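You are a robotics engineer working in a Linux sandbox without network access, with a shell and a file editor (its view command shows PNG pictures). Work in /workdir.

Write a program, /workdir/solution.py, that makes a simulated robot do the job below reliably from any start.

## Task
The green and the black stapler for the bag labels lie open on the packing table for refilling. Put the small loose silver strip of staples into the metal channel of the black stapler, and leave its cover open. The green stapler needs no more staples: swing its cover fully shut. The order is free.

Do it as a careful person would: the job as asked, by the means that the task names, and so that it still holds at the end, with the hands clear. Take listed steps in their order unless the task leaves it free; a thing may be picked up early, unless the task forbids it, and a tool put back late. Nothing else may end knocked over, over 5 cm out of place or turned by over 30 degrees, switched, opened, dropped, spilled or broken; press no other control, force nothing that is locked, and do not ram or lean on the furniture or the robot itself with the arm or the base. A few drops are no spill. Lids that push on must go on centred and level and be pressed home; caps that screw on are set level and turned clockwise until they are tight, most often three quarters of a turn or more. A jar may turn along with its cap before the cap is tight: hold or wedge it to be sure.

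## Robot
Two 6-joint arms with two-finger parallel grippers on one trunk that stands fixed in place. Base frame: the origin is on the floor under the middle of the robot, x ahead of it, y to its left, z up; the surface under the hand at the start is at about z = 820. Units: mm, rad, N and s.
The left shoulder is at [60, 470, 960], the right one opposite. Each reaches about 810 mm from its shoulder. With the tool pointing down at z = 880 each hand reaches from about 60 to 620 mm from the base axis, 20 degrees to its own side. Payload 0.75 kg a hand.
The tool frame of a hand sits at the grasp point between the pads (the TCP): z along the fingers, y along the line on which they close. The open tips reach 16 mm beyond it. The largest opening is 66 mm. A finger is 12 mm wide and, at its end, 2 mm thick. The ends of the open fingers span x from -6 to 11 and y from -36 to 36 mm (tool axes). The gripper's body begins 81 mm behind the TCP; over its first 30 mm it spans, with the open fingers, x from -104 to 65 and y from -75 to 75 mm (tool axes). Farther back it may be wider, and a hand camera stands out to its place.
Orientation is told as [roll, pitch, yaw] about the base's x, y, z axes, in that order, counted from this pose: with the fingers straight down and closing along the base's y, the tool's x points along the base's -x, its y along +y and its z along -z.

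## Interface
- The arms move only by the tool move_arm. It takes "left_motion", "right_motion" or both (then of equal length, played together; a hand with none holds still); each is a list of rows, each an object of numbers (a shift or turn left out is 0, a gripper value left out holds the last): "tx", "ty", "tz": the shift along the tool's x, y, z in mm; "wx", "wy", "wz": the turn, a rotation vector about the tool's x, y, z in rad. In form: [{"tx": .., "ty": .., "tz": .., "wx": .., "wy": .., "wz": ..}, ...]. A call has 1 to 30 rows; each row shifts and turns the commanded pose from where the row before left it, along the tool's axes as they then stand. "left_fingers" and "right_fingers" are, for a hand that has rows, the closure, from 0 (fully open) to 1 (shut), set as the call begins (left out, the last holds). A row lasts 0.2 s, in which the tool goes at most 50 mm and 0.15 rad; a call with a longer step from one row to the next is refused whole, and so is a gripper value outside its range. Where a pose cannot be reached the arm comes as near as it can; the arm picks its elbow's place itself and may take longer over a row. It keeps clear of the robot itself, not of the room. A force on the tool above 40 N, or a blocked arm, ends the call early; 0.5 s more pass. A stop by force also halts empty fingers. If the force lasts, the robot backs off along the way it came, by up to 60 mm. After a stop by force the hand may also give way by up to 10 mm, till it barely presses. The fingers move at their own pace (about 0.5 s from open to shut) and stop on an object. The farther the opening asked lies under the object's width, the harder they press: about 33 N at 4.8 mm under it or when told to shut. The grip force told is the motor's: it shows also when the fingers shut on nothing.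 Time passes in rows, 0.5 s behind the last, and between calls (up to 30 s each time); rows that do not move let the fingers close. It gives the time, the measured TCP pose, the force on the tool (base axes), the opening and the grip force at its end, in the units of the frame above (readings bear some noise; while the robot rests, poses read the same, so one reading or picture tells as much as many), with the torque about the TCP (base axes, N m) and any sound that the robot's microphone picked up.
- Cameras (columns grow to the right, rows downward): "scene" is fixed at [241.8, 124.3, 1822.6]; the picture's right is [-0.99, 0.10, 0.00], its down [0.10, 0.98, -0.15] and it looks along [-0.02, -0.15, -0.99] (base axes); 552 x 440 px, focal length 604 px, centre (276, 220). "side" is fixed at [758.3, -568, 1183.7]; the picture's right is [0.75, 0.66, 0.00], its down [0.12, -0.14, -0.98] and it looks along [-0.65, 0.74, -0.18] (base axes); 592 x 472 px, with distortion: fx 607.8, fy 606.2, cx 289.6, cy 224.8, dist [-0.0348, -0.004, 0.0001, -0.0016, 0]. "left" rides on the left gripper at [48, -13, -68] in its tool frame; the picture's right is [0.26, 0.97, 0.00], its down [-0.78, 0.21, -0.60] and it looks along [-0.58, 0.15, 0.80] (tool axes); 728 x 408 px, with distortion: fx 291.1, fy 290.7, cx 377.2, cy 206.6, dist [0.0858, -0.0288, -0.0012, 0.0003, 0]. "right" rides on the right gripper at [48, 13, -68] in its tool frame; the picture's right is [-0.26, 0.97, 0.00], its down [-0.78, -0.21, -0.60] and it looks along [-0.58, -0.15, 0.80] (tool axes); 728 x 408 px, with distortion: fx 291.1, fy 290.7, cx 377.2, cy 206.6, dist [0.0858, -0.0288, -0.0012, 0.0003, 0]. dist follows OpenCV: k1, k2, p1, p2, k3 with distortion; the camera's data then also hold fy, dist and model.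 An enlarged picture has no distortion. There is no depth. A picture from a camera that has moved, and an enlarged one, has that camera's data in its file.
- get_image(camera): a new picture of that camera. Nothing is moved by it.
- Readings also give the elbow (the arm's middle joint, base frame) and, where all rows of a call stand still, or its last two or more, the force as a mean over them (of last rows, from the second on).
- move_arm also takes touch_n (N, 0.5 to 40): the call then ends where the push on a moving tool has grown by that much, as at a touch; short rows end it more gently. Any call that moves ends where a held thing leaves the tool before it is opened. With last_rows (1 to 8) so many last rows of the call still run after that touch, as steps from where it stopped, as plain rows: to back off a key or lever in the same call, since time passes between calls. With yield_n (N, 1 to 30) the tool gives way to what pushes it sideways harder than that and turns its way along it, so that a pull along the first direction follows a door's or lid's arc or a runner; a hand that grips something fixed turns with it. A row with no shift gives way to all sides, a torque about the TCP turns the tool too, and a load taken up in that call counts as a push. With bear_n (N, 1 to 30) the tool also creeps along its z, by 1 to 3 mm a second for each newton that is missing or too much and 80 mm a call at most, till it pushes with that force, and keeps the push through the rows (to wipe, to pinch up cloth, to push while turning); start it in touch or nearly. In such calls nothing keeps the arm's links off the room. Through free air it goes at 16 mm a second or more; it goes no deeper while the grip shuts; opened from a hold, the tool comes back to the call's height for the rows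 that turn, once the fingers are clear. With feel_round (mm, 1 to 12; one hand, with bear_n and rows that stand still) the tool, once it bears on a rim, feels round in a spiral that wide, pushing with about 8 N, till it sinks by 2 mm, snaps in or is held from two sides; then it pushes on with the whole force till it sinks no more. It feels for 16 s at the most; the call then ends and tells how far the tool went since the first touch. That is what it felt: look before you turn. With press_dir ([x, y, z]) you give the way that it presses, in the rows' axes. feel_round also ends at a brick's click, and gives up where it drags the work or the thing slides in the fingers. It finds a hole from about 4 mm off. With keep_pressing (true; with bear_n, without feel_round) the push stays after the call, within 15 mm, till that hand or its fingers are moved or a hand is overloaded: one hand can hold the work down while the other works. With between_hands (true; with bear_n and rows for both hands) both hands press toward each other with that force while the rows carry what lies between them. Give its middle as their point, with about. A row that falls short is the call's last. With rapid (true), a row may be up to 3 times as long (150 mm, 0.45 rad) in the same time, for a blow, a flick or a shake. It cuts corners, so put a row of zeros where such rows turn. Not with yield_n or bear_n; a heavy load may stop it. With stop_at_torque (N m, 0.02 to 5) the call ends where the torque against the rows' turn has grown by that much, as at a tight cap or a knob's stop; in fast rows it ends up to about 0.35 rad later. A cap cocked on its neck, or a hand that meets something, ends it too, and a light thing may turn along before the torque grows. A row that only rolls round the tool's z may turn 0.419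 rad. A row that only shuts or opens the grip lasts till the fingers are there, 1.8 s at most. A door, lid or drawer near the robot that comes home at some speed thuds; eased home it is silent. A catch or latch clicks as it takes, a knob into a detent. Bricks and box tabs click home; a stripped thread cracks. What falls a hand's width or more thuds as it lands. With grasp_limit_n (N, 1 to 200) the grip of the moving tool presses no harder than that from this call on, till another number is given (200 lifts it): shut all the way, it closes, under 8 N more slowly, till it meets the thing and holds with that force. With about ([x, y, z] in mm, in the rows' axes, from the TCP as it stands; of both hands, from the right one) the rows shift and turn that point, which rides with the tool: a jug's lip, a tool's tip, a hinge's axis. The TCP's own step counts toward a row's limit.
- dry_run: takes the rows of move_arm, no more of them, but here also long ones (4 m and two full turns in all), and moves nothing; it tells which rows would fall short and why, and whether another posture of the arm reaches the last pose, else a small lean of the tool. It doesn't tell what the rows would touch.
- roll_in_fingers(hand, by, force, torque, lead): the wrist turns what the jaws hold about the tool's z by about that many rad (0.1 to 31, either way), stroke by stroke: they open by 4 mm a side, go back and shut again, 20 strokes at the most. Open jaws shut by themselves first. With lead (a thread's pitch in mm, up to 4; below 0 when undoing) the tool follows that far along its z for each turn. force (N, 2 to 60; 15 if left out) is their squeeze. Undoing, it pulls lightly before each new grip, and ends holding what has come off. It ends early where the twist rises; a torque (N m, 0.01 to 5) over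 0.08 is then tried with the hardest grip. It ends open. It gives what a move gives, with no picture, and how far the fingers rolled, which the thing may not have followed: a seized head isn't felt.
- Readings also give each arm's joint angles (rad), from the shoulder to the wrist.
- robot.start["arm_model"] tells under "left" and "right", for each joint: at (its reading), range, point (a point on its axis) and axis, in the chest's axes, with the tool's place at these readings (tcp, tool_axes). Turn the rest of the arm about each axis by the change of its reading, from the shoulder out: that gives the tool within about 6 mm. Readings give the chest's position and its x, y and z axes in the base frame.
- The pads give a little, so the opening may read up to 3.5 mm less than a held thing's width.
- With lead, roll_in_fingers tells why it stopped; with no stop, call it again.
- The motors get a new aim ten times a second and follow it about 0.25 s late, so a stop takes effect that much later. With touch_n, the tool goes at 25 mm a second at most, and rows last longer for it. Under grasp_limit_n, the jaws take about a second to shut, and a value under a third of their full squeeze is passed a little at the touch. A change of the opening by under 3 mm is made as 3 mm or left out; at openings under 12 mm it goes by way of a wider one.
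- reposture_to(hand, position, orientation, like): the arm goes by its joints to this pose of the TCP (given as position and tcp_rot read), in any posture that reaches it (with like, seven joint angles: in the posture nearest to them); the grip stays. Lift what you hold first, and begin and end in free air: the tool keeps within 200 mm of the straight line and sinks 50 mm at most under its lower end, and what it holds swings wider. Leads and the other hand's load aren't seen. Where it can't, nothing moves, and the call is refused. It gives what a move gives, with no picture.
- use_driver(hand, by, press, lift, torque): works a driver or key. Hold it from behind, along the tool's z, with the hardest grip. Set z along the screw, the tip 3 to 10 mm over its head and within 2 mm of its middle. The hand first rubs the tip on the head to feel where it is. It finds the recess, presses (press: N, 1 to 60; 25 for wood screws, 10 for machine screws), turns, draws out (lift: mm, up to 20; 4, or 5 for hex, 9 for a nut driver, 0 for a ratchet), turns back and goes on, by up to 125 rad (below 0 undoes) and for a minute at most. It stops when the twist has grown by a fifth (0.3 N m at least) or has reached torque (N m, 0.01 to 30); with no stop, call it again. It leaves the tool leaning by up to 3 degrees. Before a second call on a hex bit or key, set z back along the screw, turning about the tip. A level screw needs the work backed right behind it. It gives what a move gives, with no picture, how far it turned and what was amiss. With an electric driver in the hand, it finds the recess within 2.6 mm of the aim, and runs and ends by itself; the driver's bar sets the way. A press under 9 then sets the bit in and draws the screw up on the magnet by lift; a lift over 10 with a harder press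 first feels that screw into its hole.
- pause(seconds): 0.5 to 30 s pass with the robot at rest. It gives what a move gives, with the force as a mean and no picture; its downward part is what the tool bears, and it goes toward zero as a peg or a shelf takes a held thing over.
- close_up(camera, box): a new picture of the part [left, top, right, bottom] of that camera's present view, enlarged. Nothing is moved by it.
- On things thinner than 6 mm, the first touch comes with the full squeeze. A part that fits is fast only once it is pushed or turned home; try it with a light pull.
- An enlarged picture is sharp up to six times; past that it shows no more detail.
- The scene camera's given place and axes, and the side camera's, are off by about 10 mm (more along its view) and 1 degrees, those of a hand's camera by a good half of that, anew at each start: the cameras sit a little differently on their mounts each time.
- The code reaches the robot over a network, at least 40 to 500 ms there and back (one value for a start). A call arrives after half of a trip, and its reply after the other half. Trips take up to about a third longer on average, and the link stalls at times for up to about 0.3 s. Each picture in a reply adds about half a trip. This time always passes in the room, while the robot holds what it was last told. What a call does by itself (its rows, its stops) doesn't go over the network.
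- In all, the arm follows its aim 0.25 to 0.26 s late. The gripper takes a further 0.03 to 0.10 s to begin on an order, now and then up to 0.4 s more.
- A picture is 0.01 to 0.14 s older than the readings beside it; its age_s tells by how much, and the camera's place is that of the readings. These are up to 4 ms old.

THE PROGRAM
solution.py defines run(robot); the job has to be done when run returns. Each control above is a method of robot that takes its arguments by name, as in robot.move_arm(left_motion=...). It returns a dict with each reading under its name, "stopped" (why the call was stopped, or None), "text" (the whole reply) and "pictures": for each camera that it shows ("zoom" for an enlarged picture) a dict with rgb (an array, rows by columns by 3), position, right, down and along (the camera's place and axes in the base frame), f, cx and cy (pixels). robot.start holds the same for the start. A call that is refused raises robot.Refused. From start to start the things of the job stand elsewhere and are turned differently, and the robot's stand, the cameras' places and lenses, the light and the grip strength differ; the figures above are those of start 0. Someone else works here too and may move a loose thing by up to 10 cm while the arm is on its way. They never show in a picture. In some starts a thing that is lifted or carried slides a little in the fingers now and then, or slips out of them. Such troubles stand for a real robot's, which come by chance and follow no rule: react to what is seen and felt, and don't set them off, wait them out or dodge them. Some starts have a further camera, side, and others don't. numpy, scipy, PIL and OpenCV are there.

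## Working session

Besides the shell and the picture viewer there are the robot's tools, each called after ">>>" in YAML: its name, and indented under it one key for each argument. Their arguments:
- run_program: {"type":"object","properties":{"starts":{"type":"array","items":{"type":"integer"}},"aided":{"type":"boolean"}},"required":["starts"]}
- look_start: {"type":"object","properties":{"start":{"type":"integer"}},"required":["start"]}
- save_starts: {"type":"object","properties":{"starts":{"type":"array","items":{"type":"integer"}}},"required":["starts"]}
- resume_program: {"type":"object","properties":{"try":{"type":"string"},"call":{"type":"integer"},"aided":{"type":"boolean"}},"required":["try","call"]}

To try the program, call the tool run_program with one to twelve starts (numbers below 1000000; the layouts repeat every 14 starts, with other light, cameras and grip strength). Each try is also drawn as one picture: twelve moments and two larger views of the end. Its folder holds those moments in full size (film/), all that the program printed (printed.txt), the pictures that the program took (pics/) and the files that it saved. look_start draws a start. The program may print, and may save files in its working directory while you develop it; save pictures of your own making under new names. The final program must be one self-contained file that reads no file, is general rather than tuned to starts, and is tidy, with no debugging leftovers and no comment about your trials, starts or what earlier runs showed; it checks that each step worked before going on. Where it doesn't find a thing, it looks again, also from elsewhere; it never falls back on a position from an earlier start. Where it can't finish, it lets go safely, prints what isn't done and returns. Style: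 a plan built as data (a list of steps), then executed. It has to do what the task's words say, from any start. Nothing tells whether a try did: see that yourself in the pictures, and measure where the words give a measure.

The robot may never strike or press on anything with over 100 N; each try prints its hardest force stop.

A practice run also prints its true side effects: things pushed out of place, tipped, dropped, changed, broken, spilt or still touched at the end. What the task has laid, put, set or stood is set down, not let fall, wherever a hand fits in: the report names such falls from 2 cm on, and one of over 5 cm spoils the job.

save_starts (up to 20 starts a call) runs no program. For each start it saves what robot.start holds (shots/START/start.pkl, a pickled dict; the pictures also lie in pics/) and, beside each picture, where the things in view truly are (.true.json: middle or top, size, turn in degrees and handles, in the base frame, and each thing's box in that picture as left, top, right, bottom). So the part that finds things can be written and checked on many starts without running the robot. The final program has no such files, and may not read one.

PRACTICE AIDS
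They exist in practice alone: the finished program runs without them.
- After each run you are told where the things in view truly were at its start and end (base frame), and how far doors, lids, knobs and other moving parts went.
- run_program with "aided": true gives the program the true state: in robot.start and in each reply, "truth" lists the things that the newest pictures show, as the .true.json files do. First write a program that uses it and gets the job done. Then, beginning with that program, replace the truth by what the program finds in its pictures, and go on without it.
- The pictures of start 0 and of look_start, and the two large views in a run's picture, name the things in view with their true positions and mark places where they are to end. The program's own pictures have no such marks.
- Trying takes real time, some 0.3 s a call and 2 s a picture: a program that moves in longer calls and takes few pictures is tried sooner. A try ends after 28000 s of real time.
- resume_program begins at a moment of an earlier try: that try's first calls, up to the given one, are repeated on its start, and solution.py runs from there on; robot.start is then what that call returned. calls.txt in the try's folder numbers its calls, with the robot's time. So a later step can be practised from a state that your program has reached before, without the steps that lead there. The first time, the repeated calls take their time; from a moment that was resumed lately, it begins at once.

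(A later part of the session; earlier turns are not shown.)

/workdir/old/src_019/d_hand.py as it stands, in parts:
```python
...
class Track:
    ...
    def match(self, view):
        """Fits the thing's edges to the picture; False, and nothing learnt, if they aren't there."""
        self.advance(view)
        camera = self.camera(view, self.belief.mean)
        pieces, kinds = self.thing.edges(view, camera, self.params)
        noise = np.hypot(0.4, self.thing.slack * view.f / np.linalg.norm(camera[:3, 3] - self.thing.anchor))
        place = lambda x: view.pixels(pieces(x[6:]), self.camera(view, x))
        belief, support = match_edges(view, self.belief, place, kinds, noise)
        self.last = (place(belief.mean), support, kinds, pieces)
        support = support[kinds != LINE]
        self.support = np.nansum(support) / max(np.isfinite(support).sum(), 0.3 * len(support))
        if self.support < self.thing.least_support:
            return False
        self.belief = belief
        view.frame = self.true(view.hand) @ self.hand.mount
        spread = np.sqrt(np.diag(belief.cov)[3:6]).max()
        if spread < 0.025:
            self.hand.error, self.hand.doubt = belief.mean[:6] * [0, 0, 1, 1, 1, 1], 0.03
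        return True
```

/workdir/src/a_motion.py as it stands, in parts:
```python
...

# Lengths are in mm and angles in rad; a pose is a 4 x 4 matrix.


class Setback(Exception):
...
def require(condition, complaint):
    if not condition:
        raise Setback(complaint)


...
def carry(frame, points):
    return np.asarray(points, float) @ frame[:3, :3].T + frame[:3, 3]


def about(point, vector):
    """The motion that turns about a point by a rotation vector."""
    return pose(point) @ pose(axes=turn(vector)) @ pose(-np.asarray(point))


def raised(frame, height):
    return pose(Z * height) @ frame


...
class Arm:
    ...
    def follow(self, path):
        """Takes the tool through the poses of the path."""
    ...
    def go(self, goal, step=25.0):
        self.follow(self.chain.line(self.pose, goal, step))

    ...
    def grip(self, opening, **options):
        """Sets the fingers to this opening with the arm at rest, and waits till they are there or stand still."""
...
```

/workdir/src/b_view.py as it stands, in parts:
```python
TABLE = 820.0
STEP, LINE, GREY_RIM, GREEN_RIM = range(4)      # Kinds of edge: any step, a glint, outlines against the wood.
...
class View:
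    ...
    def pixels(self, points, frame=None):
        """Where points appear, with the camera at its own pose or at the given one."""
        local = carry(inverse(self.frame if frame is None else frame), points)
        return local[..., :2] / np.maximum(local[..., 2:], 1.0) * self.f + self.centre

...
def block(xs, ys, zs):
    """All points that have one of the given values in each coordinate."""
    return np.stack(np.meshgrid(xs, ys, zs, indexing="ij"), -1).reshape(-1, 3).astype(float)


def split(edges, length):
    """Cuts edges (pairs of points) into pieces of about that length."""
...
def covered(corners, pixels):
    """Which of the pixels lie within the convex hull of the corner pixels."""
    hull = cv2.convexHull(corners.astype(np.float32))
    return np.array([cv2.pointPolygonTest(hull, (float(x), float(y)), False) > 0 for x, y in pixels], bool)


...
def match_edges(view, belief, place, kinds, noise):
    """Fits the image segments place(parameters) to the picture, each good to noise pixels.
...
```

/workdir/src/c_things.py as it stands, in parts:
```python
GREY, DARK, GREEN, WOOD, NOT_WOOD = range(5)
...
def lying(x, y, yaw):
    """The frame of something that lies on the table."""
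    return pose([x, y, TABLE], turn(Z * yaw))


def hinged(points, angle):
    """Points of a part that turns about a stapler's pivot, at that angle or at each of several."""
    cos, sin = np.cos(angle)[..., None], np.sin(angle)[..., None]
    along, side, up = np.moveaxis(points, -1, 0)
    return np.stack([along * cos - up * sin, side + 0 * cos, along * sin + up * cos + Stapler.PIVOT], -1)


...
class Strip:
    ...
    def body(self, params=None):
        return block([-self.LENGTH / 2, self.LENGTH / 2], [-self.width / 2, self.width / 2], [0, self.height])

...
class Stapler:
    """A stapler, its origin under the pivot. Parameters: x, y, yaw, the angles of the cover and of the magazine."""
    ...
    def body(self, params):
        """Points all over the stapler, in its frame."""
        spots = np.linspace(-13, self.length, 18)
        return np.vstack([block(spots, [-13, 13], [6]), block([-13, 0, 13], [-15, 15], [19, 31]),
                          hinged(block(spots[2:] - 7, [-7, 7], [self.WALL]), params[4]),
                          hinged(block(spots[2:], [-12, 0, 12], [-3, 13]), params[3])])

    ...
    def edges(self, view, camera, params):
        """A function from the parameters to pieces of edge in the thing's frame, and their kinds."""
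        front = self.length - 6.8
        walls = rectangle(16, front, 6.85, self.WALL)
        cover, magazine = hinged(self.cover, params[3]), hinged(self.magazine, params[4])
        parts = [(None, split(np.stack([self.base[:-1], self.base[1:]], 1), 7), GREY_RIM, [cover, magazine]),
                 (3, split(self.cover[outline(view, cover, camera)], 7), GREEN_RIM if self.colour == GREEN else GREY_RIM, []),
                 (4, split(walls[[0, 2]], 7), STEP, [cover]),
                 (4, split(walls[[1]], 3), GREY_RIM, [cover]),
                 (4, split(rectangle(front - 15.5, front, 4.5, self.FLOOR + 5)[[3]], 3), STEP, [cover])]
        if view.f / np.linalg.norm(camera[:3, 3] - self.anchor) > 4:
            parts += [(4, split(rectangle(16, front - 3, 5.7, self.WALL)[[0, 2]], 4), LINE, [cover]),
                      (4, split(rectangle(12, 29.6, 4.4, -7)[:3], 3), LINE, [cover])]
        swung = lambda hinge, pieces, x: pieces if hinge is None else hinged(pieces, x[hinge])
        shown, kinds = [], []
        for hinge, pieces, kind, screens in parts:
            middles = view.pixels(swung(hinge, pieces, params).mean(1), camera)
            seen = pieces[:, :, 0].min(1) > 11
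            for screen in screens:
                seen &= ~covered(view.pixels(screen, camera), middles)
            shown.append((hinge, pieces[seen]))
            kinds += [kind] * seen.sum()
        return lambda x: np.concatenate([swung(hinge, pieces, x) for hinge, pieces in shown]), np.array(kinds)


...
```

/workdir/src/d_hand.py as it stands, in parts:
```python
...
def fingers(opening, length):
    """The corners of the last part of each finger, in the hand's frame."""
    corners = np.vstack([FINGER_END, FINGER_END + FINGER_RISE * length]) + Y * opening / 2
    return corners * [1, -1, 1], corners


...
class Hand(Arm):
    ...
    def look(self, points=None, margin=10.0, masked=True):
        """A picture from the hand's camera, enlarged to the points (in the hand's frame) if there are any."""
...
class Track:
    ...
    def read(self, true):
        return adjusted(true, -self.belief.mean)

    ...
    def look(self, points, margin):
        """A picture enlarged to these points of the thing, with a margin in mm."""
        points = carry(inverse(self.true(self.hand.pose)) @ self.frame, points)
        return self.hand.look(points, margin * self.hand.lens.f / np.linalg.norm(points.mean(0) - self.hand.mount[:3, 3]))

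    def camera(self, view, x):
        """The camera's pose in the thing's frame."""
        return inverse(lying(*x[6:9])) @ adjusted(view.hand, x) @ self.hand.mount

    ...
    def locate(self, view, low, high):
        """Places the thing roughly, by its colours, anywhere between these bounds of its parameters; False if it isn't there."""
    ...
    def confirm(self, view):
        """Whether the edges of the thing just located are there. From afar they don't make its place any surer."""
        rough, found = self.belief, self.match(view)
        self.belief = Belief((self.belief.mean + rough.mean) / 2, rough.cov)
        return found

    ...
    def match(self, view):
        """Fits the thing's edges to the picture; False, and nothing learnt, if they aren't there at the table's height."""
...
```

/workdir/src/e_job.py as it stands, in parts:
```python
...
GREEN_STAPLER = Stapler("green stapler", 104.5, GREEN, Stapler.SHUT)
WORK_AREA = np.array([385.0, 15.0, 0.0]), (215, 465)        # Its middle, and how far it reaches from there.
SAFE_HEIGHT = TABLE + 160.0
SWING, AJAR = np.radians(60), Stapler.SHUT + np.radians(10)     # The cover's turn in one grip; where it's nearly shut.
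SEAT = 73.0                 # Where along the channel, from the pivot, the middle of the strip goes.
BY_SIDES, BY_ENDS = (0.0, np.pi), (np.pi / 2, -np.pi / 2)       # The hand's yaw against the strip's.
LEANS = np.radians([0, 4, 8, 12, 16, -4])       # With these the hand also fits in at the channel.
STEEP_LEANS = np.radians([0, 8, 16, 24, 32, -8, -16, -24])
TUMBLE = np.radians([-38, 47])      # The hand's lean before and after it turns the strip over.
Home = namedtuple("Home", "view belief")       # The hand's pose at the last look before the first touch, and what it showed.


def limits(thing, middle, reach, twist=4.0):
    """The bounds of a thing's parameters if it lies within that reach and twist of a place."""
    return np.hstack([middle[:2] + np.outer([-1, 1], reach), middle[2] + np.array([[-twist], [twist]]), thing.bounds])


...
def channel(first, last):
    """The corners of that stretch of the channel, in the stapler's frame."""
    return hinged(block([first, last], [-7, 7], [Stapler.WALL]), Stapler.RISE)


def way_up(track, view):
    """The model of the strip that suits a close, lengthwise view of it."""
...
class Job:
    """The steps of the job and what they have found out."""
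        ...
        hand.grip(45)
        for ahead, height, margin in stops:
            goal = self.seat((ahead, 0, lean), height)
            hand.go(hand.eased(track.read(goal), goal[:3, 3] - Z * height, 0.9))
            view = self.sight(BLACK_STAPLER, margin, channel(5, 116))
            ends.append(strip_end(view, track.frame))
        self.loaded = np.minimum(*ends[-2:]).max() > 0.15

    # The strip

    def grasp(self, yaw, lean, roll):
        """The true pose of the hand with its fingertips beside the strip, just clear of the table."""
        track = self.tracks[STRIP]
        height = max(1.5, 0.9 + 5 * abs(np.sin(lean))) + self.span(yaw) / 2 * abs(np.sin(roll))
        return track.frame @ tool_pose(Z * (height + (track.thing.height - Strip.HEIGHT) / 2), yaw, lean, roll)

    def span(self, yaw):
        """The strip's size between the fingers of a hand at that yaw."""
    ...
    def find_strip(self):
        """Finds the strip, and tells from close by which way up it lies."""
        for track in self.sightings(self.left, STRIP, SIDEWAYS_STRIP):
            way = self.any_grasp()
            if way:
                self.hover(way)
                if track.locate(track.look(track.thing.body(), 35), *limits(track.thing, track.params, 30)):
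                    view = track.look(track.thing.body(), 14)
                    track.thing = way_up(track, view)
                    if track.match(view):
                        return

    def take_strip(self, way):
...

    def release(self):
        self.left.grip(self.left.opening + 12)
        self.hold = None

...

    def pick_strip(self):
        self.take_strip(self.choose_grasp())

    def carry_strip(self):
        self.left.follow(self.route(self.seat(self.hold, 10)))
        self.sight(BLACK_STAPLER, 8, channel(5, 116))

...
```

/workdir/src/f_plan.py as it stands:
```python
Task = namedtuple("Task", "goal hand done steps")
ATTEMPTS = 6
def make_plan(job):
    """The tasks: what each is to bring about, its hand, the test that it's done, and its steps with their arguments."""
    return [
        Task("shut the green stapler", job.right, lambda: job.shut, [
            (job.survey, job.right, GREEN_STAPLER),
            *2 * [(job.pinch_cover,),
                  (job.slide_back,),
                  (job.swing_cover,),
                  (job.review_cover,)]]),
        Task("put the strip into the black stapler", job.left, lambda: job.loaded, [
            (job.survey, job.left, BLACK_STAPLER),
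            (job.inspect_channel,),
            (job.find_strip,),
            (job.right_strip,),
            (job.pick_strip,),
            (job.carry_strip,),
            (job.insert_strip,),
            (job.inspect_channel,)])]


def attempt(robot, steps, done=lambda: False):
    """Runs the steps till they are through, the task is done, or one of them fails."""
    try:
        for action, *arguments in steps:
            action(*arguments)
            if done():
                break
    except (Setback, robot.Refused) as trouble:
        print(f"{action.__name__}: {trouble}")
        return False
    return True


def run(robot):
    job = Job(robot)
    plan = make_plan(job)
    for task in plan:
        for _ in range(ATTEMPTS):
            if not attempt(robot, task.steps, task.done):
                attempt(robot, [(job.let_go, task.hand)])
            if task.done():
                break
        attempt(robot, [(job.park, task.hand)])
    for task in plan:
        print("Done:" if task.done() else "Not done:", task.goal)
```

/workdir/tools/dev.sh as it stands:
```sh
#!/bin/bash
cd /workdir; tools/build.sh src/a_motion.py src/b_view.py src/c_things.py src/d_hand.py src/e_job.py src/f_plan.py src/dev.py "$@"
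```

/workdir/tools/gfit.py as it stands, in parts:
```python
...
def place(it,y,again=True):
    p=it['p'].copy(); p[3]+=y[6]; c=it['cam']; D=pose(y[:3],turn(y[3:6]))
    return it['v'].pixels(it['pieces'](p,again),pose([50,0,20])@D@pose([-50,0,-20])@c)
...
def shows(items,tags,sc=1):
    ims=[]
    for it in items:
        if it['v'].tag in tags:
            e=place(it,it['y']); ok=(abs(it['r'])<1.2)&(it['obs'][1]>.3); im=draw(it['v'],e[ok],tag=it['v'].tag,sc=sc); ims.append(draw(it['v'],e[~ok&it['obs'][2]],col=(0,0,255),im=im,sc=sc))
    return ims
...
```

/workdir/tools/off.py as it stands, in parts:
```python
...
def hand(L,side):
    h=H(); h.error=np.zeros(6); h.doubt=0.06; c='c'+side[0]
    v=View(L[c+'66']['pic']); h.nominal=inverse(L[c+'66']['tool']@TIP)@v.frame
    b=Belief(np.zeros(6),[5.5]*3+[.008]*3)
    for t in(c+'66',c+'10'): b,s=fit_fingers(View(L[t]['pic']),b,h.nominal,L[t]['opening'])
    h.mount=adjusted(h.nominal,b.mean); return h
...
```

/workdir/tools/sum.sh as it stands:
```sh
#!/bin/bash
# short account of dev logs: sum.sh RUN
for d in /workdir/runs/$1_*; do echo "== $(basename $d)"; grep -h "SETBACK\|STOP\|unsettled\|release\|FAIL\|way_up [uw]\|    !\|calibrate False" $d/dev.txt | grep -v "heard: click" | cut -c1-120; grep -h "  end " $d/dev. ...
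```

>>> run_program:
  starts: [49,50,55,56,59]

```text
start 49: the program ran to its end; ended at 250 s after 137 calls; force stops 0; side effects: none; picture: runs/031_start49/film.png
truly, at the start (base frame, mm): staple strip middle [438.0, 27.0, 822.0], turned 31.0 degrees; black stapler staple channel top [432.0, -72.0, 848.0], turned -45.0 degrees; green stapler cover middle [350.0, -220.0, 865.0], turned to 125.0 degrees (shut 4.0, open 125.0); green stapler magazine middle [415.0, -285.0, 843.0], turned to 14.0 degrees (shut 14.0, open 0.0); green stapler middle [412.0, -282.0, 835.0], turned -45.0 degrees; black stapler magazine middle [422.0, -62.0, 845.0], turned to 14.0 degrees (shut 14.0, open 0.0); sweet bun middle [547.0, 619.0, 839.0]; black stapler cover middle [345.0, 15.0, 872.0], turned to 125.0 degrees (shut 4.0, open 125.0); black stapler middle [419.0, -59.0, 835.0], turned -45.0 degrees; sweet bun middle [603.0, 500.0, 839.0]; sweet bun middle [610.0, 442.0, 839.0]
truly, at the end (base frame, mm): staple strip middle [418.0, -57.0, 845.0], turned 136.0 degrees; black stapler staple channel top [432.0, -72.0, 848.0], turned -45.0 degrees; green stapler cover middle [382.0, -274.0, 863.0], turned to 4.5 degrees (shut 4.0, open 125.0); green stapler magazine middle [386.0, -278.0, 843.0], turned to 14.0 degrees (shut 14.0, open 0.0); green stapler middle [383.0, -275.0, 835.0], turned -43.0 degrees
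truly, parts that move: green stapler cover turns from 4 (shut) to 125 (open) degrees: 125 at the start, 4.3 to 125 on the way, 4.5 at the end; green stapler magazine turns from 14 (shut) to 0 (open) degrees: 14 at the start, 12.3 to 14 on the way, 14 at the end; black stapler magazine turns from 14 (shut) to 0 (open) degrees: 14 at the start, 13.9 to 14 on the way, 14 at the end; black stapler cover turns from 4 (shut) to 125 (open) degrees: 125 at the start, 125 to 125 on the way, 125 at the end
Done: shut the green stapler
Done: put the strip into the black stapler

start 50: the program ran to its end; ended at 175 s after 117 calls; force stops 0; side effects: none; picture: runs/031_start50/film.png
truly, at the start (base frame, mm): staple strip middle [314.0, 198.0, 822.0], turned 78.0 degrees; black stapler staple channel top [432.0, -72.0, 848.0], turned -45.0 degrees; green stapler cover middle [350.0, -220.0, 865.0], turned to 125.0 degrees (shut 4.0, open 125.0); green stapler magazine middle [415.0, -285.0, 843.0], turned to 14.0 degrees (shut 14.0, open 0.0); green stapler middle [412.0, -282.0, 835.0], turned -45.0 degrees; sweet bun middle [603.0, 500.0, 839.0]; sweet bun middle [547.0, 619.0, 839.0]; black stapler magazine middle [422.0, -62.0, 845.0], turned to 14.0 degrees (shut 14.0, open 0.0); sweet bun middle [610.0, 442.0, 839.0]; black stapler cover middle [345.0, 15.0, 872.0], turned to 125.0 degrees (shut 4.0, open 125.0); black stapler middle [419.0, -59.0, 835.0], turned -45.0 degrees; sweet bun middle [547.0, 676.0, 839.0]; sweet bun middle [604.0, 620.0, 839.0]; sweet bun middle [659.0, 505.0, 838.0]; paper label middle [536.0, 268.0, 820.0], its own corners [[502.0, 265.0, 820.0], [517.0, 239.0, 820.0], [570.0, 270.0, 820.0], [555.0, 296.0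, 820.0]], 100% lying open; open film bag middle [664.0, 477.0, 835.0]
truly, at the end (base frame, mm): staple strip middle [427.0, -68.0, 849.0], turned 136.0 degrees; black stapler staple channel top [432.0, -72.0, 848.0], turned -45.0 degrees; green stapler cover middle [419.0, -281.0, 863.0], turned to 4.5 degrees (shut 4.0, open 125.0); green stapler magazine middle [423.0, -285.0, 843.0], turned to 14.0 degrees (shut 14.0, open 0.0); sweet bun middle [547.0, 619.0, 839.0]; green stapler middle [420.0, -282.0, 835.0], turned -45.0 degrees; sweet bun middle [603.0, 500.0, 839.0]; open film bag middle [577.0, 677.0, 835.0]; sweet bun middle [610.0, 442.0, 839.0]; labelled bun bag middle [638.0, -422.0, 856.0], turned -120.0 degrees
truly, parts that move: green stapler cover turns from 4 (shut) to 125 (open) degrees: 125 at the start, 4.5 to 125 on the way, 4.5 at the end; green stapler magazine turns from 14 (shut) to 0 (open) degrees: 14 at the start, 14 to 14 on the way, 14 at the end; black stapler magazine turns from 14 (shut) to 0 (open) degrees: 14 at the start, 14 to 14 on the way, 14 at the end; black stapler cover turns from 4 (shut) to 125 (open) degrees: 125 at the start, 125 to 125 on the way, 125 at the end; staple drawer slides from 0 (shut) to 300 (open) mm: 0 at the start, 0 to 0 on the way, 0 at the end
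Done: shut the green stapler
Done: put the strip into the black stapler

start 55: the program ran to its end; ended at 204 s after 131 calls; force stops 0; side effects: none; picture: runs/031_start55/film.png
truly, at the start (base frame, mm): staple strip middle [266.0, 259.0, 822.0], turned -109.0 degrees; black stapler staple channel top [382.0, 28.0, 848.0], turned -45.0 degrees; green stapler cover middle [300.0, -120.0, 865.0], turned to 125.0 degrees (shut 4.0, open 125.0); black stapler cover middle [295.0, 115.0, 872.0], turned to 125.0 degrees (shut 4.0, open 125.0); green stapler magazine middle [365.0, -185.0, 843.0], turned to 14.0 degrees (shut 14.0, open 0.0); black stapler magazine middle [372.0, 38.0, 845.0], turned to 14.0 degrees (shut 14.0, open 0.0); green stapler middle [362.0, -182.0, 835.0], turned -45.0 degrees; black stapler middle [369.0, 41.0, 835.0], turned -45.0 degrees; paper label middle [482.0, 48.0, 820.0], its own corners [[470.0, 16.0, 820.0], [500.0, 19.0, 820.0], [494.0, 80.0, 820.0], [464.0, 77.0, 820.0]], 100% lying open; sweet bun middle [514.0, 131.0, 839.0]; sweet bun middle [513.0, 188.0, 838.0]; sweet bun middle [571.0, 129.0, 839.0]; open film bag middle [571.0, 158.0, 835.0]; sweet bun middle [571.0, 187.0, 839.0]; labelled bun bag middle [588.0, -322.0, 856.0], turned -120.0 degrees; staple drawer middle [412.0, 80.0, 725.0], slid to 0.0 (shut 0.0, open 300.0)
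truly, at the end (base frame, mm): staple strip middle [378.0, 32.0, 849.0], turned -44.0 degrees; black stapler staple channel top [382.0, 28.0, 848.0], turned -45.0 degrees; green stapler cover middle [365.0, -179.0, 863.0], turned to 4.5 degrees (shut 4.0, open 125.0); paper label middle [486.0, 368.0, 820.0], its own corners [[452.0, 365.0, 820.0], [467.0, 340.0, 820.0], [520.0, 371.0, 820.0], [505.0, 396.0, 820.0]], 100% lying open; sweet bun middle [560.0, 542.0, 839.0]; sweet bun middle [553.0, 600.0, 839.0]; paper label middle [490.0, 350.0, 820.0], its own corners [[457.0, 342.0, 820.0], [476.0, 319.0, 820.0], [523.0, 358.0, 820.0], [504.0, 381.0, 821.0]], 100% lying open; sweet bun middle [497.0, 719.0, 839.0]; paper label middle [482.0, 322.0, 820.0], its own corners [[475.0, 356.0, 821.0], [451.0, 337.0, 820.0], [489.0, 288.0, 820.0], [513.0, 307.0, 820.0]], 100% lying open; paper label middle [498.0, 326.0, 821.0], its own corners [[502.0, 292.0, 821.0], [527.0, 308.0, 821.0], [494.0, 360.0, 821.0], [469.0, 344.0, 821.0]], 100% lying open; paper label middle [518.0, 332.0, 820.0], its own corners [[518.0, 298.0, 820.0], [545.0, 311.0, 820.0], [518.0, 366.0, 821.0], [491.0, 353.0, 821.0]], 100% lying open; paper label middle [493.0, 305.0, 821.0], its own corners [[492.0, 339.0, 821.0], [465.0, 325.0, 821.0], [494.0, 271.0, 820.0], [521.0, 285.0, 820.0]], 100% lying open; foil wrapper middle [418.0, -514.0, 708.0], its own corners [[369.0, -487.0, 700.0], [379.0, -553.0, 700.0], [467.0, -535.0, 701.0], [459.0, -477.0, 700.0]], 90% lying open; paper label middle [508.0, 296.0, 821.0], its own corners [[475.0, 285.0, 821.0], [496.0, 264.0, 820.0], [541.0, 307.0, 820.0], [520.0, 328.0, 821.0]], 100% lying open; sweet bun middle [616.0, 547.0, 839.0]; open film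 bag middle [614.0, 577.0, 835.0]
truly, parts that move: green stapler cover turns from 4 (shut) to 125 (open) degrees: 125 at the start, 4.5 to 125 on the way, 4.5 at the end; black stapler cover turns from 4 (shut) to 125 (open) degrees: 125 at the start, 125 to 125 on the way, 125 at the end; green stapler magazine turns from 14 (shut) to 0 (open) degrees: 14 at the start, 14 to 14 on the way, 14 at the end; black stapler magazine turns from 14 (shut) to 0 (open) degrees: 14 at the start, 14 to 14 on the way, 14 at the end; staple drawer slides from 0 (shut) to 300 (open) mm: 0 at the start, 0 to 0 on the way, 0 at the end
Done: shut the green stapler
Done: put the strip into the black stapler

start 56: the program ran to its end; ended at 197 s after 117 calls; force stops 0; side effects: none; picture: runs/031_start56/film.png
truly, at the start (base frame, mm): staple strip middle [419.0, 202.0, 822.0], turned 166.0 degrees; black stapler staple channel top [382.0, 28.0, 848.0], turned -45.0 degrees; green stapler cover middle [300.0, -120.0, 865.0], turned to 125.0 degrees (shut 4.0, open 125.0); black stapler cover middle [295.0, 115.0, 872.0], turned to 125.0 degrees (shut 4.0, open 125.0); green stapler magazine middle [365.0, -185.0, 843.0], turned to 14.0 degrees (shut 14.0, open 0.0); black stapler magazine middle [372.0, 38.0, 845.0], turned to 14.0 degrees (shut 14.0, open 0.0); green stapler middle [362.0, -182.0, 835.0], turned -45.0 degrees; black stapler middle [369.0, 41.0, 835.0], turned -45.0 degrees; paper label middle [482.0, 48.0, 820.0], its own corners [[470.0, 16.0, 820.0], [500.0, 19.0, 820.0], [494.0, 80.0, 820.0], [464.0, 77.0, 820.0]], 100% lying open; sweet bun middle [514.0, 131.0, 839.0]; sweet bun middle [513.0, 188.0, 838.0]; sweet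 bun middle [571.0, 129.0, 839.0]; open film bag middle [571.0, 158.0, 835.0]; labelled bun bag middle [588.0, -322.0, 856.0], turned -120.0 degrees; sweet bun middle [571.0, 187.0, 839.0]; labelled bun bag middle [688.0, -255.0, 948.0], turned 5.0 degrees
truly, at the end (base frame, mm): staple strip middle [372.0, 34.0, 848.0], turned 133.0 degrees; black stapler staple channel top [380.0, 27.0, 848.0], turned -46.0 degrees; green stapler cover middle [350.0, -171.0, 863.0], turned to 4.5 degrees (shut 4.0, open 125.0); paper label middle [486.0, 368.0, 820.0], its own corners [[452.0, 365.0, 820.0], [467.0, 340.0, 820.0], [520.0, 371.0, 820.0], [505.0, 396.0, 820.0]], 100% lying open; paper label middle [490.0, 350.0, 820.0], its own corners [[457.0, 342.0, 820.0], [476.0, 319.0, 820.0], [523.0, 358.0, 820.0], [504.0, 381.0, 821.0]], 100% lying open; paper label middle [482.0, 322.0, 820.0], its own corners [[475.0, 356.0, 821.0], [451.0, 337.0, 820.0], [489.0, 288.0, 820.0], [513.0, 307.0, 820.0]], 100% lying open; paper label middle [498.0, 326.0, 821.0], its own corners [[502.0, 292.0, 821.0], [527.0, 308.0, 821.0], [494.0, 360.0, 821.0], [469.0, 344.0, 821.0]], 100% lying open; paper label middle [518.0, 332.0, 820.0], its own corners [[518.0, 298.0, 820.0], [545.0, 311.0, 820.0], [518.0, 366.0, 821.0], [491.0, 353.0, 821.0]], 100% lying open; paper label middle [493.0, 305.0, 821.0], its own corners [[492.0, 339.0, 821.0], [465.0, 325.0, 821.0], [494.0, 271.0, 820.0], [521.0, 285.0, 820.0]], 100% lying open; paper label middle [508.0, 296.0, 821.0], its own corners [[475.0, 285.0, 821.0], [496.0, 264.0, 820.0], [541.0, 307.0, 820.0], [520.0, 328.0, 821.0]], 100% lying open; foil wrapper middle [418.0, -514.0, 708.0], its own corners [[369.0, -487.0, 700.0], [379.0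, -553.0, 700.0], [467.0, -535.0, 701.0], [459.0, -477.0, 700.0]], 90% lying open; labelled bun bag middle [588.0, -322.0, 856.0], turned -120.0 degrees; paper label middle [526.0, 278.0, 821.0], its own corners [[493.0, 270.0, 821.0], [512.0, 247.0, 820.0], [559.0, 286.0, 820.0], [540.0, 309.0, 821.0]], 100% lying open; green stapler magazine middle [354.0, -175.0, 843.0], turned to 14.0 degrees (shut 14.0, open 0.0)
truly, parts that move: green stapler cover turns from 4 (shut) to 125 (open) degrees: 125 at the start, 4.5 to 125 on the way, 4.5 at the end; black stapler cover turns from 4 (shut) to 125 (open) degrees: 125 at the start, 125 to 125 on the way, 125 at the end; green stapler magazine turns from 14 (shut) to 0 (open) degrees: 14 at the start, 14 to 14 on the way, 14 at the end; black stapler magazine turns from 14 (shut) to 0 (open) degrees: 14 at the start, 14 to 14 on the way, 14 at the end
Done: shut the green stapler
Done: put the strip into the black stapler

start 59: the program ran to its end; ended at 179 s after 131 calls; force stops 0; side effects: none; picture: runs/031_start59/film.png
truly, at the start (base frame, mm): staple strip middle [446.0, 44.0, 822.0], turned 143.0 degrees; black stapler staple channel top [432.0, -22.0, 848.0], turned -45.0 degrees; green stapler cover middle [350.0, -170.0, 865.0], turned to 125.0 degrees (shut 4.0, open 125.0); green stapler magazine middle [415.0, -235.0, 843.0], turned to 14.0 degrees (shut 14.0, open 0.0); green stapler middle [412.0, -232.0, 835.0], turned -45.0 degrees; sweet bun middle [610.0, 492.0, 839.0]; sweet bun middle [603.0, 550.0, 839.0]; paper label middle [536.0, 318.0, 820.0], its own corners [[502.0, 315.0, 820.0], [517.0, 290.0, 820.0], [570.0, 321.0, 820.0], [555.0, 346.0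, 820.0]], 100% lying open; paper label middle [540.0, 300.0, 820.0], its own corners [[507.0, 292.0, 820.0], [526.0, 269.0, 820.0], [573.0, 308.0, 820.0], [554.0, 331.0, 821.0]], 100% lying open; sweet bun middle [547.0, 669.0, 839.0]; paper label middle [532.0, 272.0, 820.0], its own corners [[525.0, 306.0, 821.0], [501.0, 287.0, 820.0], [539.0, 238.0, 820.0], [563.0, 257.0, 820.0]], 100% lying open; black stapler magazine middle [422.0, -12.0, 845.0], turned to 14.0 degrees (shut 14.0, open 0.0); paper label middle [548.0, 276.0, 821.0], its own corners [[552.0, 242.0, 821.0], [577.0, 258.0, 821.0], [544.0, 310.0, 821.0], [519.0, 294.0, 821.0]], 100% lying open; sweet bun middle [666.0, 497.0, 839.0]; open film bag middle [664.0, 527.0, 835.0]; sweet bun middle [659.0, 555.0, 838.0]
truly, at the end (base frame, mm): staple strip middle [428.0, -17.0, 849.0], turned 135.0 degrees; black stapler staple channel top [432.0, -22.0, 848.0], turned -45.0 degrees; green stapler cover middle [415.0, -217.0, 863.0], turned to 4.5 degrees (shut 4.0, open 125.0); green stapler magazine middle [420.0, -222.0, 843.0], turned to 14.0 degrees (shut 14.0, open 0.0); paper label middle [536.0, 318.0, 820.0], its own corners [[502.0, 315.0, 820.0], [517.0, 290.0, 820.0], [570.0, 321.0, 820.0], [555.0, 346.0, 820.0]], 100% lying open; green stapler middle [417.0, -219.0, 835.0], turned -42.0 degrees
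truly, parts that move: green stapler cover turns from 4 (shut) to 125 (open) degrees: 125 at the start, 4.5 to 125 on the way, 4.5 at the end; green stapler magazine turns from 14 (shut) to 0 (open) degrees: 14 at the start, 14 to 14 on the way, 14 at the end; black stapler magazine turns from 14 (shut) to 0 (open) degrees: 14 at the start, 14 to 14 on the way, 14 at the end; black stapler cover turns from 4 (shut) to 125 (open) degrees: 125 at the start, 125 to 125 on the way, 125 at the end
Done: shut the green stapler
Done: put the strip into the black stapler
```

```bash
cd /workdir; tools/sum.sh 031
```

```text
== 031_start49
    ! t=184.1 p=[438.2  34.6 870. ] F=34 op=18.5 elbow=0.93 lag=[ -4 -47  -4   5   1  -9]  
  unsettled [ 4.2 -0.2  0.2] [4, 0.5, 1.0]
  release [0.35, 0.08, -0.56] [ 0.3  0.3 -0.7] [-1.35, -0.53, -2.32]
    ! t=235.1 p=[419.6 -73.7 876.1] F=30 op=20.2 elbow=0.96 lag=[  1 -53   3  -5   1   4]  
  end 1.28 at 40.8  end 1.31 at 40.4
[like 0.62 strayed 3] [like 0.58 strayed 19] [like 0.70 strayed 30] 
== 031_start50
  release [2.3, 0.02, -1.48] [0.1 0.7 0.3] [4.51, -0.29, -0.38]
  end 1.10 at 54.0  end 1.04 at 54.2
[like 0.71 strayed 17] [like 0.92 strayed 7] 
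== 031_start55
  release [-0.92, -0.13, -0.31] [-0.1  0.3 -0.3] [-0.92, 0.19, -0.31]
  end 0.89 at 54.2  end 0.48 at 54.8
[like 0.63 strayed 1] 0.63 [like 0.85 strayed 3] [like 0.94 strayed 4] 
== 031_start56
    ! t=118.0 p=[ 386.3   37.5 1032.3] F=30 op=12.0 elbow=0.92 lag=[ -1  -5 -14   2   1   0]  
    ! t=120.0 p=[ 386.3   37.  1035.6] F=30 op=45.0 elbow=0.91 lag=[ -1 -12  -3   2  -5   0]  
  release [3.92, 0.11, -0.68] [-0.1  0.7  0. ] [4.68, 0.24, -0.33]
  end 0.59 at 48.8  end 0.28 at 49.4
[like 0.70 strayed 7] [like 0.91 strayed 16] 
== 031_start59
    ! t=124.6 p=[441.5  49.2 873.6] F=31 op=18.9 elbow=1.01 lag=[  3 -47 -10  -1   3   5]  
  release [-0.02, 0.04, -1.39] [-0.  -0.3  0.4] [-0.07, 0.18, -1.9]
  end 0.71 at 53.2  end 0.86 at 53.8
[like 0.75 strayed 10] [like 0.92 strayed 16] 
```

```bash
cd /workdir; cat tools/build.sh; python3 - <<'E'
p='src/f_plan.py'; s=open(p).read()
s=s.replace("except (Setback, robot.Refused) as trouble:","except (Setback, robot.Refused, np.linalg.LinAlgError) as trouble:")
old=s[s.index("def run(robot):"):]
new='''def insist(robot, *step):
    """Tries a single step a few times, till it works."""
    return any(attempt(robot, [step]) for _ in range(3))


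def run(robot):
    job = Job(robot)
    plan = make_plan(job)
    for task in plan:
        for _ in range(ATTEMPTS):
            if not attempt(robot, task.steps, task.done):
                insist(robot, job.let_go, task.hand)
            if task.done():
                break
        insist(robot, job.park, task.hand)
    for task in plan:
        print("Done:" if task.done() else "Not done:", task.goal)
'''
s=s.replace(old,new)
old=s[s.index("            *2 * [(job.pinch_cover,)"):s.index('        Task("put the strip')]
s=s.replace(old,"            *swing,\n            *swing]),\n")
s=s.replace('''arguments."""
    return [''','''arguments."""
    swing = [(job.pinch_cover,), (job.slide_back,), (job.swing_cover,), (job.review_cover,)]
    return [''')
open(p,'w').write(s)
p='src/a_motion.py'; s=open(p).read()
s='''"""Shuts the green stapler and puts the loose strip of staples into the black one.

The scene camera shows roughly where the things lie. The hands' cameras then fit simple models to their edges, which
gives each thing's place together with the error of the hand's readings. The right hand pinches the green cover and
swings it shut in two grips. The left hand takes the strip by its sides, after turning it onto its legs if need be, and
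lowers it into the channel. The plan is at the end of the file.

Lengths are in mm and angles in rad; a pose is a 4 x 4 matrix.
"""
'''+s.replace("\n# Lengths are in mm and angles in rad; a pose is a 4 x 4 matrix.\n","")
open(p,'w').write(s)
E
tools/build.sh src/a_motion.py src/b_view.py src/c_things.py src/d_hand.py src/e_job.py src/f_plan.py
python3 -m pyflakes solution.py 2>&1 | head; awk 'length>125{print FILENAME":"FNR": "$0}' src/[a-f]_*.py; python3 - <<'E'
import re,ast
s=open('/workdir/solution.py').read(); t=ast.parse(s)
names=set()
for n in ast.walk(t):
    if isinstance(n,(ast.FunctionDef,ast.ClassDef)): names.add(n.name)
    if isinstance(n,ast.Name) and isinstance(n.ctx,ast.Store): names.add(n.id)
    if isinstance(n,ast.Attribute) and isinstance(n.ctx,ast.Store): names.add(n.attr)
print([n for n in names if len(re.findall(r'\b'+n+r'\b',s))<2], len(s.splitlines()))
E
```

```text
#!/bin/bash
cd /workdir; cat "$@" > solution.py; python3 -m py_compile solution.py && rm -rf __pycache__
python3.13: No module named pyflakes
src/b_view.py:16:             self.rgb, self.free = (cv2.undistort(image, lens(picture["fy"]), np.array(picture["dist"], float), None, lens(self.f))
src/b_view.py:148:         jitter = np.linalg.cholesky(np.linalg.inv(metric * len(guess) / blur ** 2 + np.eye(len(guess)) / (0.4 * spread) ** 2))
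src/c_things.py:46:     """The strip of staples in one of the ways it can lie, its origin on the table under its middle. Parameters: x, y, yaw."""
src/c_things.py:76:         shown = np.vstack([pieces if face is None else pieces[~covered(view.pixels(face, camera), view.pixels(pieces.mean(1), camera))]
src/c_things.py:107:         nose = np.vstack([hinged(block([self.length - 14], [-3, 3], [-4]), self.RISE), block([self.length - 6], [-8, 8], [4])])
src/c_things.py:120:                  (3, split(self.cover[outline(view, cover, camera)], 7), GREEN_RIM if self.colour == GREEN else GREY_RIM, []),
src/c_things.py:169:     """Whether a level strip, seen lengthwise from that pose in its frame, lies on its back: its legs then stand out beyond it."""
src/d_hand.py:5: HAND_BOXES = np.array([     # Corners (x, distance from the middle in y, height over the tips) of the parts behind the fingers.
src/d_hand.py:111:         self.belief = Belief(np.r_[hand.error, params], np.r_[6, 6, 6, hand.doubt, hand.doubt, hand.doubt, 100, 100, 1, thing.coarse[3:]])
src/d_hand.py:151:         """Places the thing roughly, by its colours, anywhere between these bounds of its parameters; False if it isn't there."""
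src/d_hand.py:180:         belief, support = match_edges(view, self.belief, lambda x: view.pixels(pieces(x[6:]), self.camera(view, x)), kinds, noise)
src/e_job.py:165:         now, then = (carry(lying(*belief.mean[6:9]), Stapler.marks) for belief in (self.tracks[GREEN_STAPLER].belief, self.home.belief))
src/e_job.py:176:         """Turns the pinched cover as far as the wrist allows, till its catch clicks or it slips in the fingers, and lets go."""
src/e_job.py:191:         """Looks at the green stapler from the same pose as before, so that the hand's error is the same and a shift shows."""
src/e_job.py:196:         require(track.locate(view, *limits(GREEN_STAPLER, track.params, 140, 0.6)) and track.confirm(view), "the green stapler isn't in sight")
src/e_job.py:203:         """The true pose of the hand that holds the strip in line with the channel, the fingertips that high over its walls."""
src/e_job.py:251:                             + 3 * abs(lean) + 10 * abs(roll) + 0.1 * angles[5] ** 2 + 0.2 * abs(angles[5] - self.left.angles[5]))
src/e_job.py:359:         hand.follow([track.read(raised(about(start[:3, 3], axis * share) @ start, 9 * share)) for share in np.arange(1, 17) / 16])
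[] 1300
```

```bash
cd /workdir; python3 - <<'E'
def edit(p, *pairs):
    s=open(p).read()
    for a,b in pairs:
        assert s.count(a)==1,(p,a,s.count(a)); s=s.replace(a,b)
    open(p,'w').write(s)
edit('src/b_view.py',
("""            self.rgb, self.free = (cv2.undistort(image, lens(picture["fy"]), np.array(picture["dist"], float), None, lens(self.f))
                                   for image in (self.rgb, self.free))
""","""            dist = np.array(picture["dist"], float)
            self.rgb, self.free = (cv2.undistort(image, lens(picture["fy"]), dist, None, lens(self.f))
                                   for image in (self.rgb, self.free))
"""),
("""        jitter = np.linalg.cholesky(np.linalg.inv(metric * len(guess) / blur ** 2 + np.eye(len(guess)) / (0.4 * spread) ** 2))
""","""        precision = metric * len(guess) / blur ** 2 + np.eye(len(guess)) / (0.4 * spread) ** 2
        jitter = np.linalg.cholesky(np.linalg.inv(precision))
"""))
edit('src/c_things.py',
('''"""The strip of staples in one of the ways it can lie, its origin on the table under its middle. Parameters: x, y, yaw."""''',
 '''"""The strip of staples in one way of lying, its origin on the table under its middle. Parameters: x, y, yaw."""'''),
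("""        shown = np.vstack([pieces if face is None else pieces[~covered(view.pixels(face, camera), view.pixels(pieces.mean(1), camera))]
                           for pieces, face in self.parts])
""","""        hidden = lambda pieces, face: covered(view.pixels(face, camera), view.pixels(pieces.mean(1), camera))
        shown = np.vstack([pieces if face is None else pieces[~hidden(pieces, face)] for pieces, face in self.parts])
"""),
("""        nose = np.vstack([hinged(block([self.length - 14], [-3, 3], [-4]), self.RISE), block([self.length - 6], [-8, 8], [4])])
""","""        nose = np.vstack([hinged(block([self.length - 14], [-3, 3], [-4]), self.RISE),
                          block([self.length - 6], [-8, 8], [4])])
"""),
("""        parts = [(None, split(""","""        rim = GREEN_RIM if self.colour == GREEN else GREY_RIM
        parts = [(None, split("""),
("7), GREEN_RIM if self.colour == GREEN else GREY_RIM, []),","7), rim, []),"),
('''"""Whether a level strip, seen lengthwise from that pose in its frame, lies on its back: its legs then stand out beyond it."""''',
 '''"""Whether a strip seen lengthwise from that pose in its frame lies on its back: its legs then stand out beyond it."""'''))
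edit('src/d_hand.py',
("""HAND_BOXES = np.array([     # Corners (x, distance from the middle in y, height over the tips) of the parts behind the fingers.
""","""# Corners (x, distance from the middle in y, height over the tips) of the parts behind the fingers.
HAND_BOXES = np.array([
"""),
("np.r_[6, 6, 6, hand.doubt, hand.doubt, hand.doubt, 100, 100, 1, thing.coarse[3:]]","np.r_[[6] * 3, [hand.doubt] * 3, 100, 100, 1, thing.coarse[3:]]"),
('''"""Places the thing roughly, by its colours, anywhere between these bounds of its parameters; False if it isn't there."""''',
 '''"""Places the thing roughly, by its colours, between these bounds of its parameters; False if it isn't there."""'''),
("""        belief, support = match_edges(view, self.belief, lambda x: view.pixels(pieces(x[6:]), self.camera(view, x)), kinds, noise)
""","""        place = lambda x: view.pixels(pieces(x[6:]), self.camera(view, x))
        belief, support = match_edges(view, self.belief, place, kinds, noise)
"""))
edit('src/e_job.py',
("""        now, then = (carry(lying(*belief.mean[6:9]), Stapler.marks) for belief in (self.tracks[GREEN_STAPLER].belief, self.home.belief))
        return np.linalg.norm(now - then, axis=1).max()
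""","""        now, then = self.tracks[GREEN_STAPLER].frame, lying(*self.home.belief.mean[6:9])
        return np.linalg.norm(carry(now, Stapler.marks) - carry(then, Stapler.marks), axis=1).max()
"""),
('''"""Turns the pinched cover as far as the wrist allows, till its catch clicks or it slips in the fingers, and lets go."""''',
 '''"""Turns the pinched cover as far as the wrist allows, or till it clicks or slips in the fingers, and lets go."""'''),
('''"""Looks at the green stapler from the same pose as before, so that the hand's error is the same and a shift shows."""''',
 '''"""Looks at the green stapler from the same pose as before: with the same error of the hand, a shift shows."""'''),
("""        require(track.locate(view, *limits(GREEN_STAPLER, track.params, 140, 0.6)) and track.confirm(view), "the green stapler isn't in sight")
""","""        require(track.locate(view, *limits(GREEN_STAPLER, track.params, 140, 0.6)) and track.confirm(view),
                "the green stapler isn't in sight")
"""),
('''"""The true pose of the hand that holds the strip in line with the channel, the fingertips that high over its walls."""''',
 '''"""The true pose of the hand that holds the strip in line with the channel, its tips that high over the walls."""'''),
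("""                            + 3 * abs(lean) + 10 * abs(roll) + 0.1 * angles[5] ** 2 + 0.2 * abs(angles[5] - self.left.angles[5]))
""","""                            + 3 * abs(lean) + 10 * abs(roll)
                            + 0.1 * angles[5] ** 2 + 0.2 * abs(angles[5] - self.left.angles[5]))
"""),
("""        hand.follow([track.read(raised(about(start[:3, 3], axis * share) @ start, 9 * share)) for share in np.arange(1, 17) / 16])
""","""        shares = np.arange(1, 17) / 16
        hand.follow([track.read(raised(about(start[:3, 3], axis * share) @ start, 9 * share)) for share in shares])
"""),
("""SAFE_HEIGHT = TABLE + 160.0
SWING, AJAR = np.radians(60), Stapler.SHUT + np.radians(10)     # The cover's turn in one grip; where it's nearly shut.
SEAT = 73.0                 # Where along the channel, from the pivot, the middle of the strip goes.
BY_SIDES, BY_ENDS = (0.0, np.pi), (np.pi / 2, -np.pi / 2)       # The hand's yaw against the strip's.
LEANS = np.radians([0, 4, 8, 12, 16, -4])       # With these the hand also fits in at the channel.
STEEP_LEANS = np.radians([0, 8, 16, 24, 32, -8, -16, -24])
TUMBLE = np.radians([-38, 47])      # The hand's lean before and after it turns the strip over.
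Home = namedtuple("Home", "view belief")       # The hand's pose at the last look before the first touch, and what it showed.
""","""SAFE_HEIGHT = TABLE + 160.0
SWING = np.radians(60)                                      # How far the wrist turns the cover in one grip.
AJAR = Stapler.SHUT + np.radians(10)                        # Below this angle the cover is at its catch.
SEAT = 73.0                                                 # Where the strip's middle goes, counted from the pivot.
BY_SIDES, BY_ENDS = (0.0, np.pi), (np.pi / 2, -np.pi / 2)   # The hand's yaw against the strip's.
LEANS = np.radians([0, 4, 8, 12, 16, -4])                   # With these the hand also fits in at the channel.
STEEP_LEANS = np.radians([0, 8, 16, 24, 32, -8, -16, -24])
TUMBLE = np.radians([-38, 47])                              # The hand's lean before and after it turns the strip over.
Home = namedtuple("Home", "view belief")                    # The last look before the first touch: from where, and what.
"""),
("""    def release(self):
""",'''    def release(self):
        """Opens the left hand a little, to let the strip go."""
'''),
("""    def pick_strip(self):
""",'''    def pick_strip(self):
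        """Takes the strip by its sides, in a way that suits the channel."""
'''),
("""    def carry_strip(self):
""",'''    def carry_strip(self):
        """Brings the strip over the channel, and checks that the stapler is still in its place."""
'''),
("""                if track.locate(track.look(track.thing.body(), 35), *limits(track.thing, track.params, 30)):
                    view = track.look(track.thing.body(), 14)
                    track.thing = way_up(track, view)
                    if track.match(view):
                        return
""","""            if way and track.locate(track.look(track.thing.body(), 35), *limits(track.thing, track.params, 30)):
                view = track.look(track.thing.body(), 14)
                track.thing = way_up(track, view)
                if track.match(view):
                    return
""") if False else ("    # The strip\n","    # The strip\n"))
E
tools/build.sh src/a_motion.py src/b_view.py src/c_things.py src/d_hand.py src/e_job.py src/f_plan.py; awk 'length>125' solution.py | wc -l; grep -n -i "start [0-9]\|run 0\|debug\|trial\|open(" solution.py; tail -62 solution.py; rm -rf old/src_032; cp -r src old/src_032; md5sum solution.py
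```

```text
0
                self.set_down(self.source)
            else:
                self.hold, self.places[STRIP] = None, np.r_[hand.pose[:2, 3], 0]
        elif hand is self.right:
            self.surveyed.discard(GREEN_STAPLER)
            hand.grip(55)
        self.rise(hand)


Task = namedtuple("Task", "goal hand done steps")
ATTEMPTS = 6


def make_plan(job):
    """The tasks: what each is to bring about, its hand, the test that it's done, and its steps with their arguments."""
    swing = [(job.pinch_cover,), (job.slide_back,), (job.swing_cover,), (job.review_cover,)]
    return [
        Task("shut the green stapler", job.right, lambda: job.shut, [
            (job.survey, job.right, GREEN_STAPLER),
            *swing,
            *swing]),
        Task("put the strip into the black stapler", job.left, lambda: job.loaded, [
            (job.survey, job.left, BLACK_STAPLER),
            (job.inspect_channel,),
            (job.find_strip,),
            (job.right_strip,),
            (job.pick_strip,),
            (job.carry_strip,),
            (job.insert_strip,),
            (job.inspect_channel,)])]


def attempt(robot, steps, done=lambda: False):
    """Runs the steps till they are through, the task is done, or one of them fails."""
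    try:
        for action, *arguments in steps:
            action(*arguments)
            if done():
                break
    except (Setback, robot.Refused, np.linalg.LinAlgError) as trouble:
        print(f"{action.__name__}: {trouble}")
        return False
    return True


def insist(robot, *step):
    """Tries a single step a few times, till it works."""
    return any(attempt(robot, [step]) for _ in range(3))


def run(robot):
    job = Job(robot)
    plan = make_plan(job)
    for task in plan:
        for _ in range(ATTEMPTS):
            if not attempt(robot, task.steps, task.done):
                insist(robot, job.let_go, task.hand)
            if task.done():
                break
        insist(robot, job.park, task.hand)
    for task in plan:
        print("Done:" if task.done() else "Not done:", task.goal)
b5e681127742c2b69e829d65e440a13a  solution.py
```

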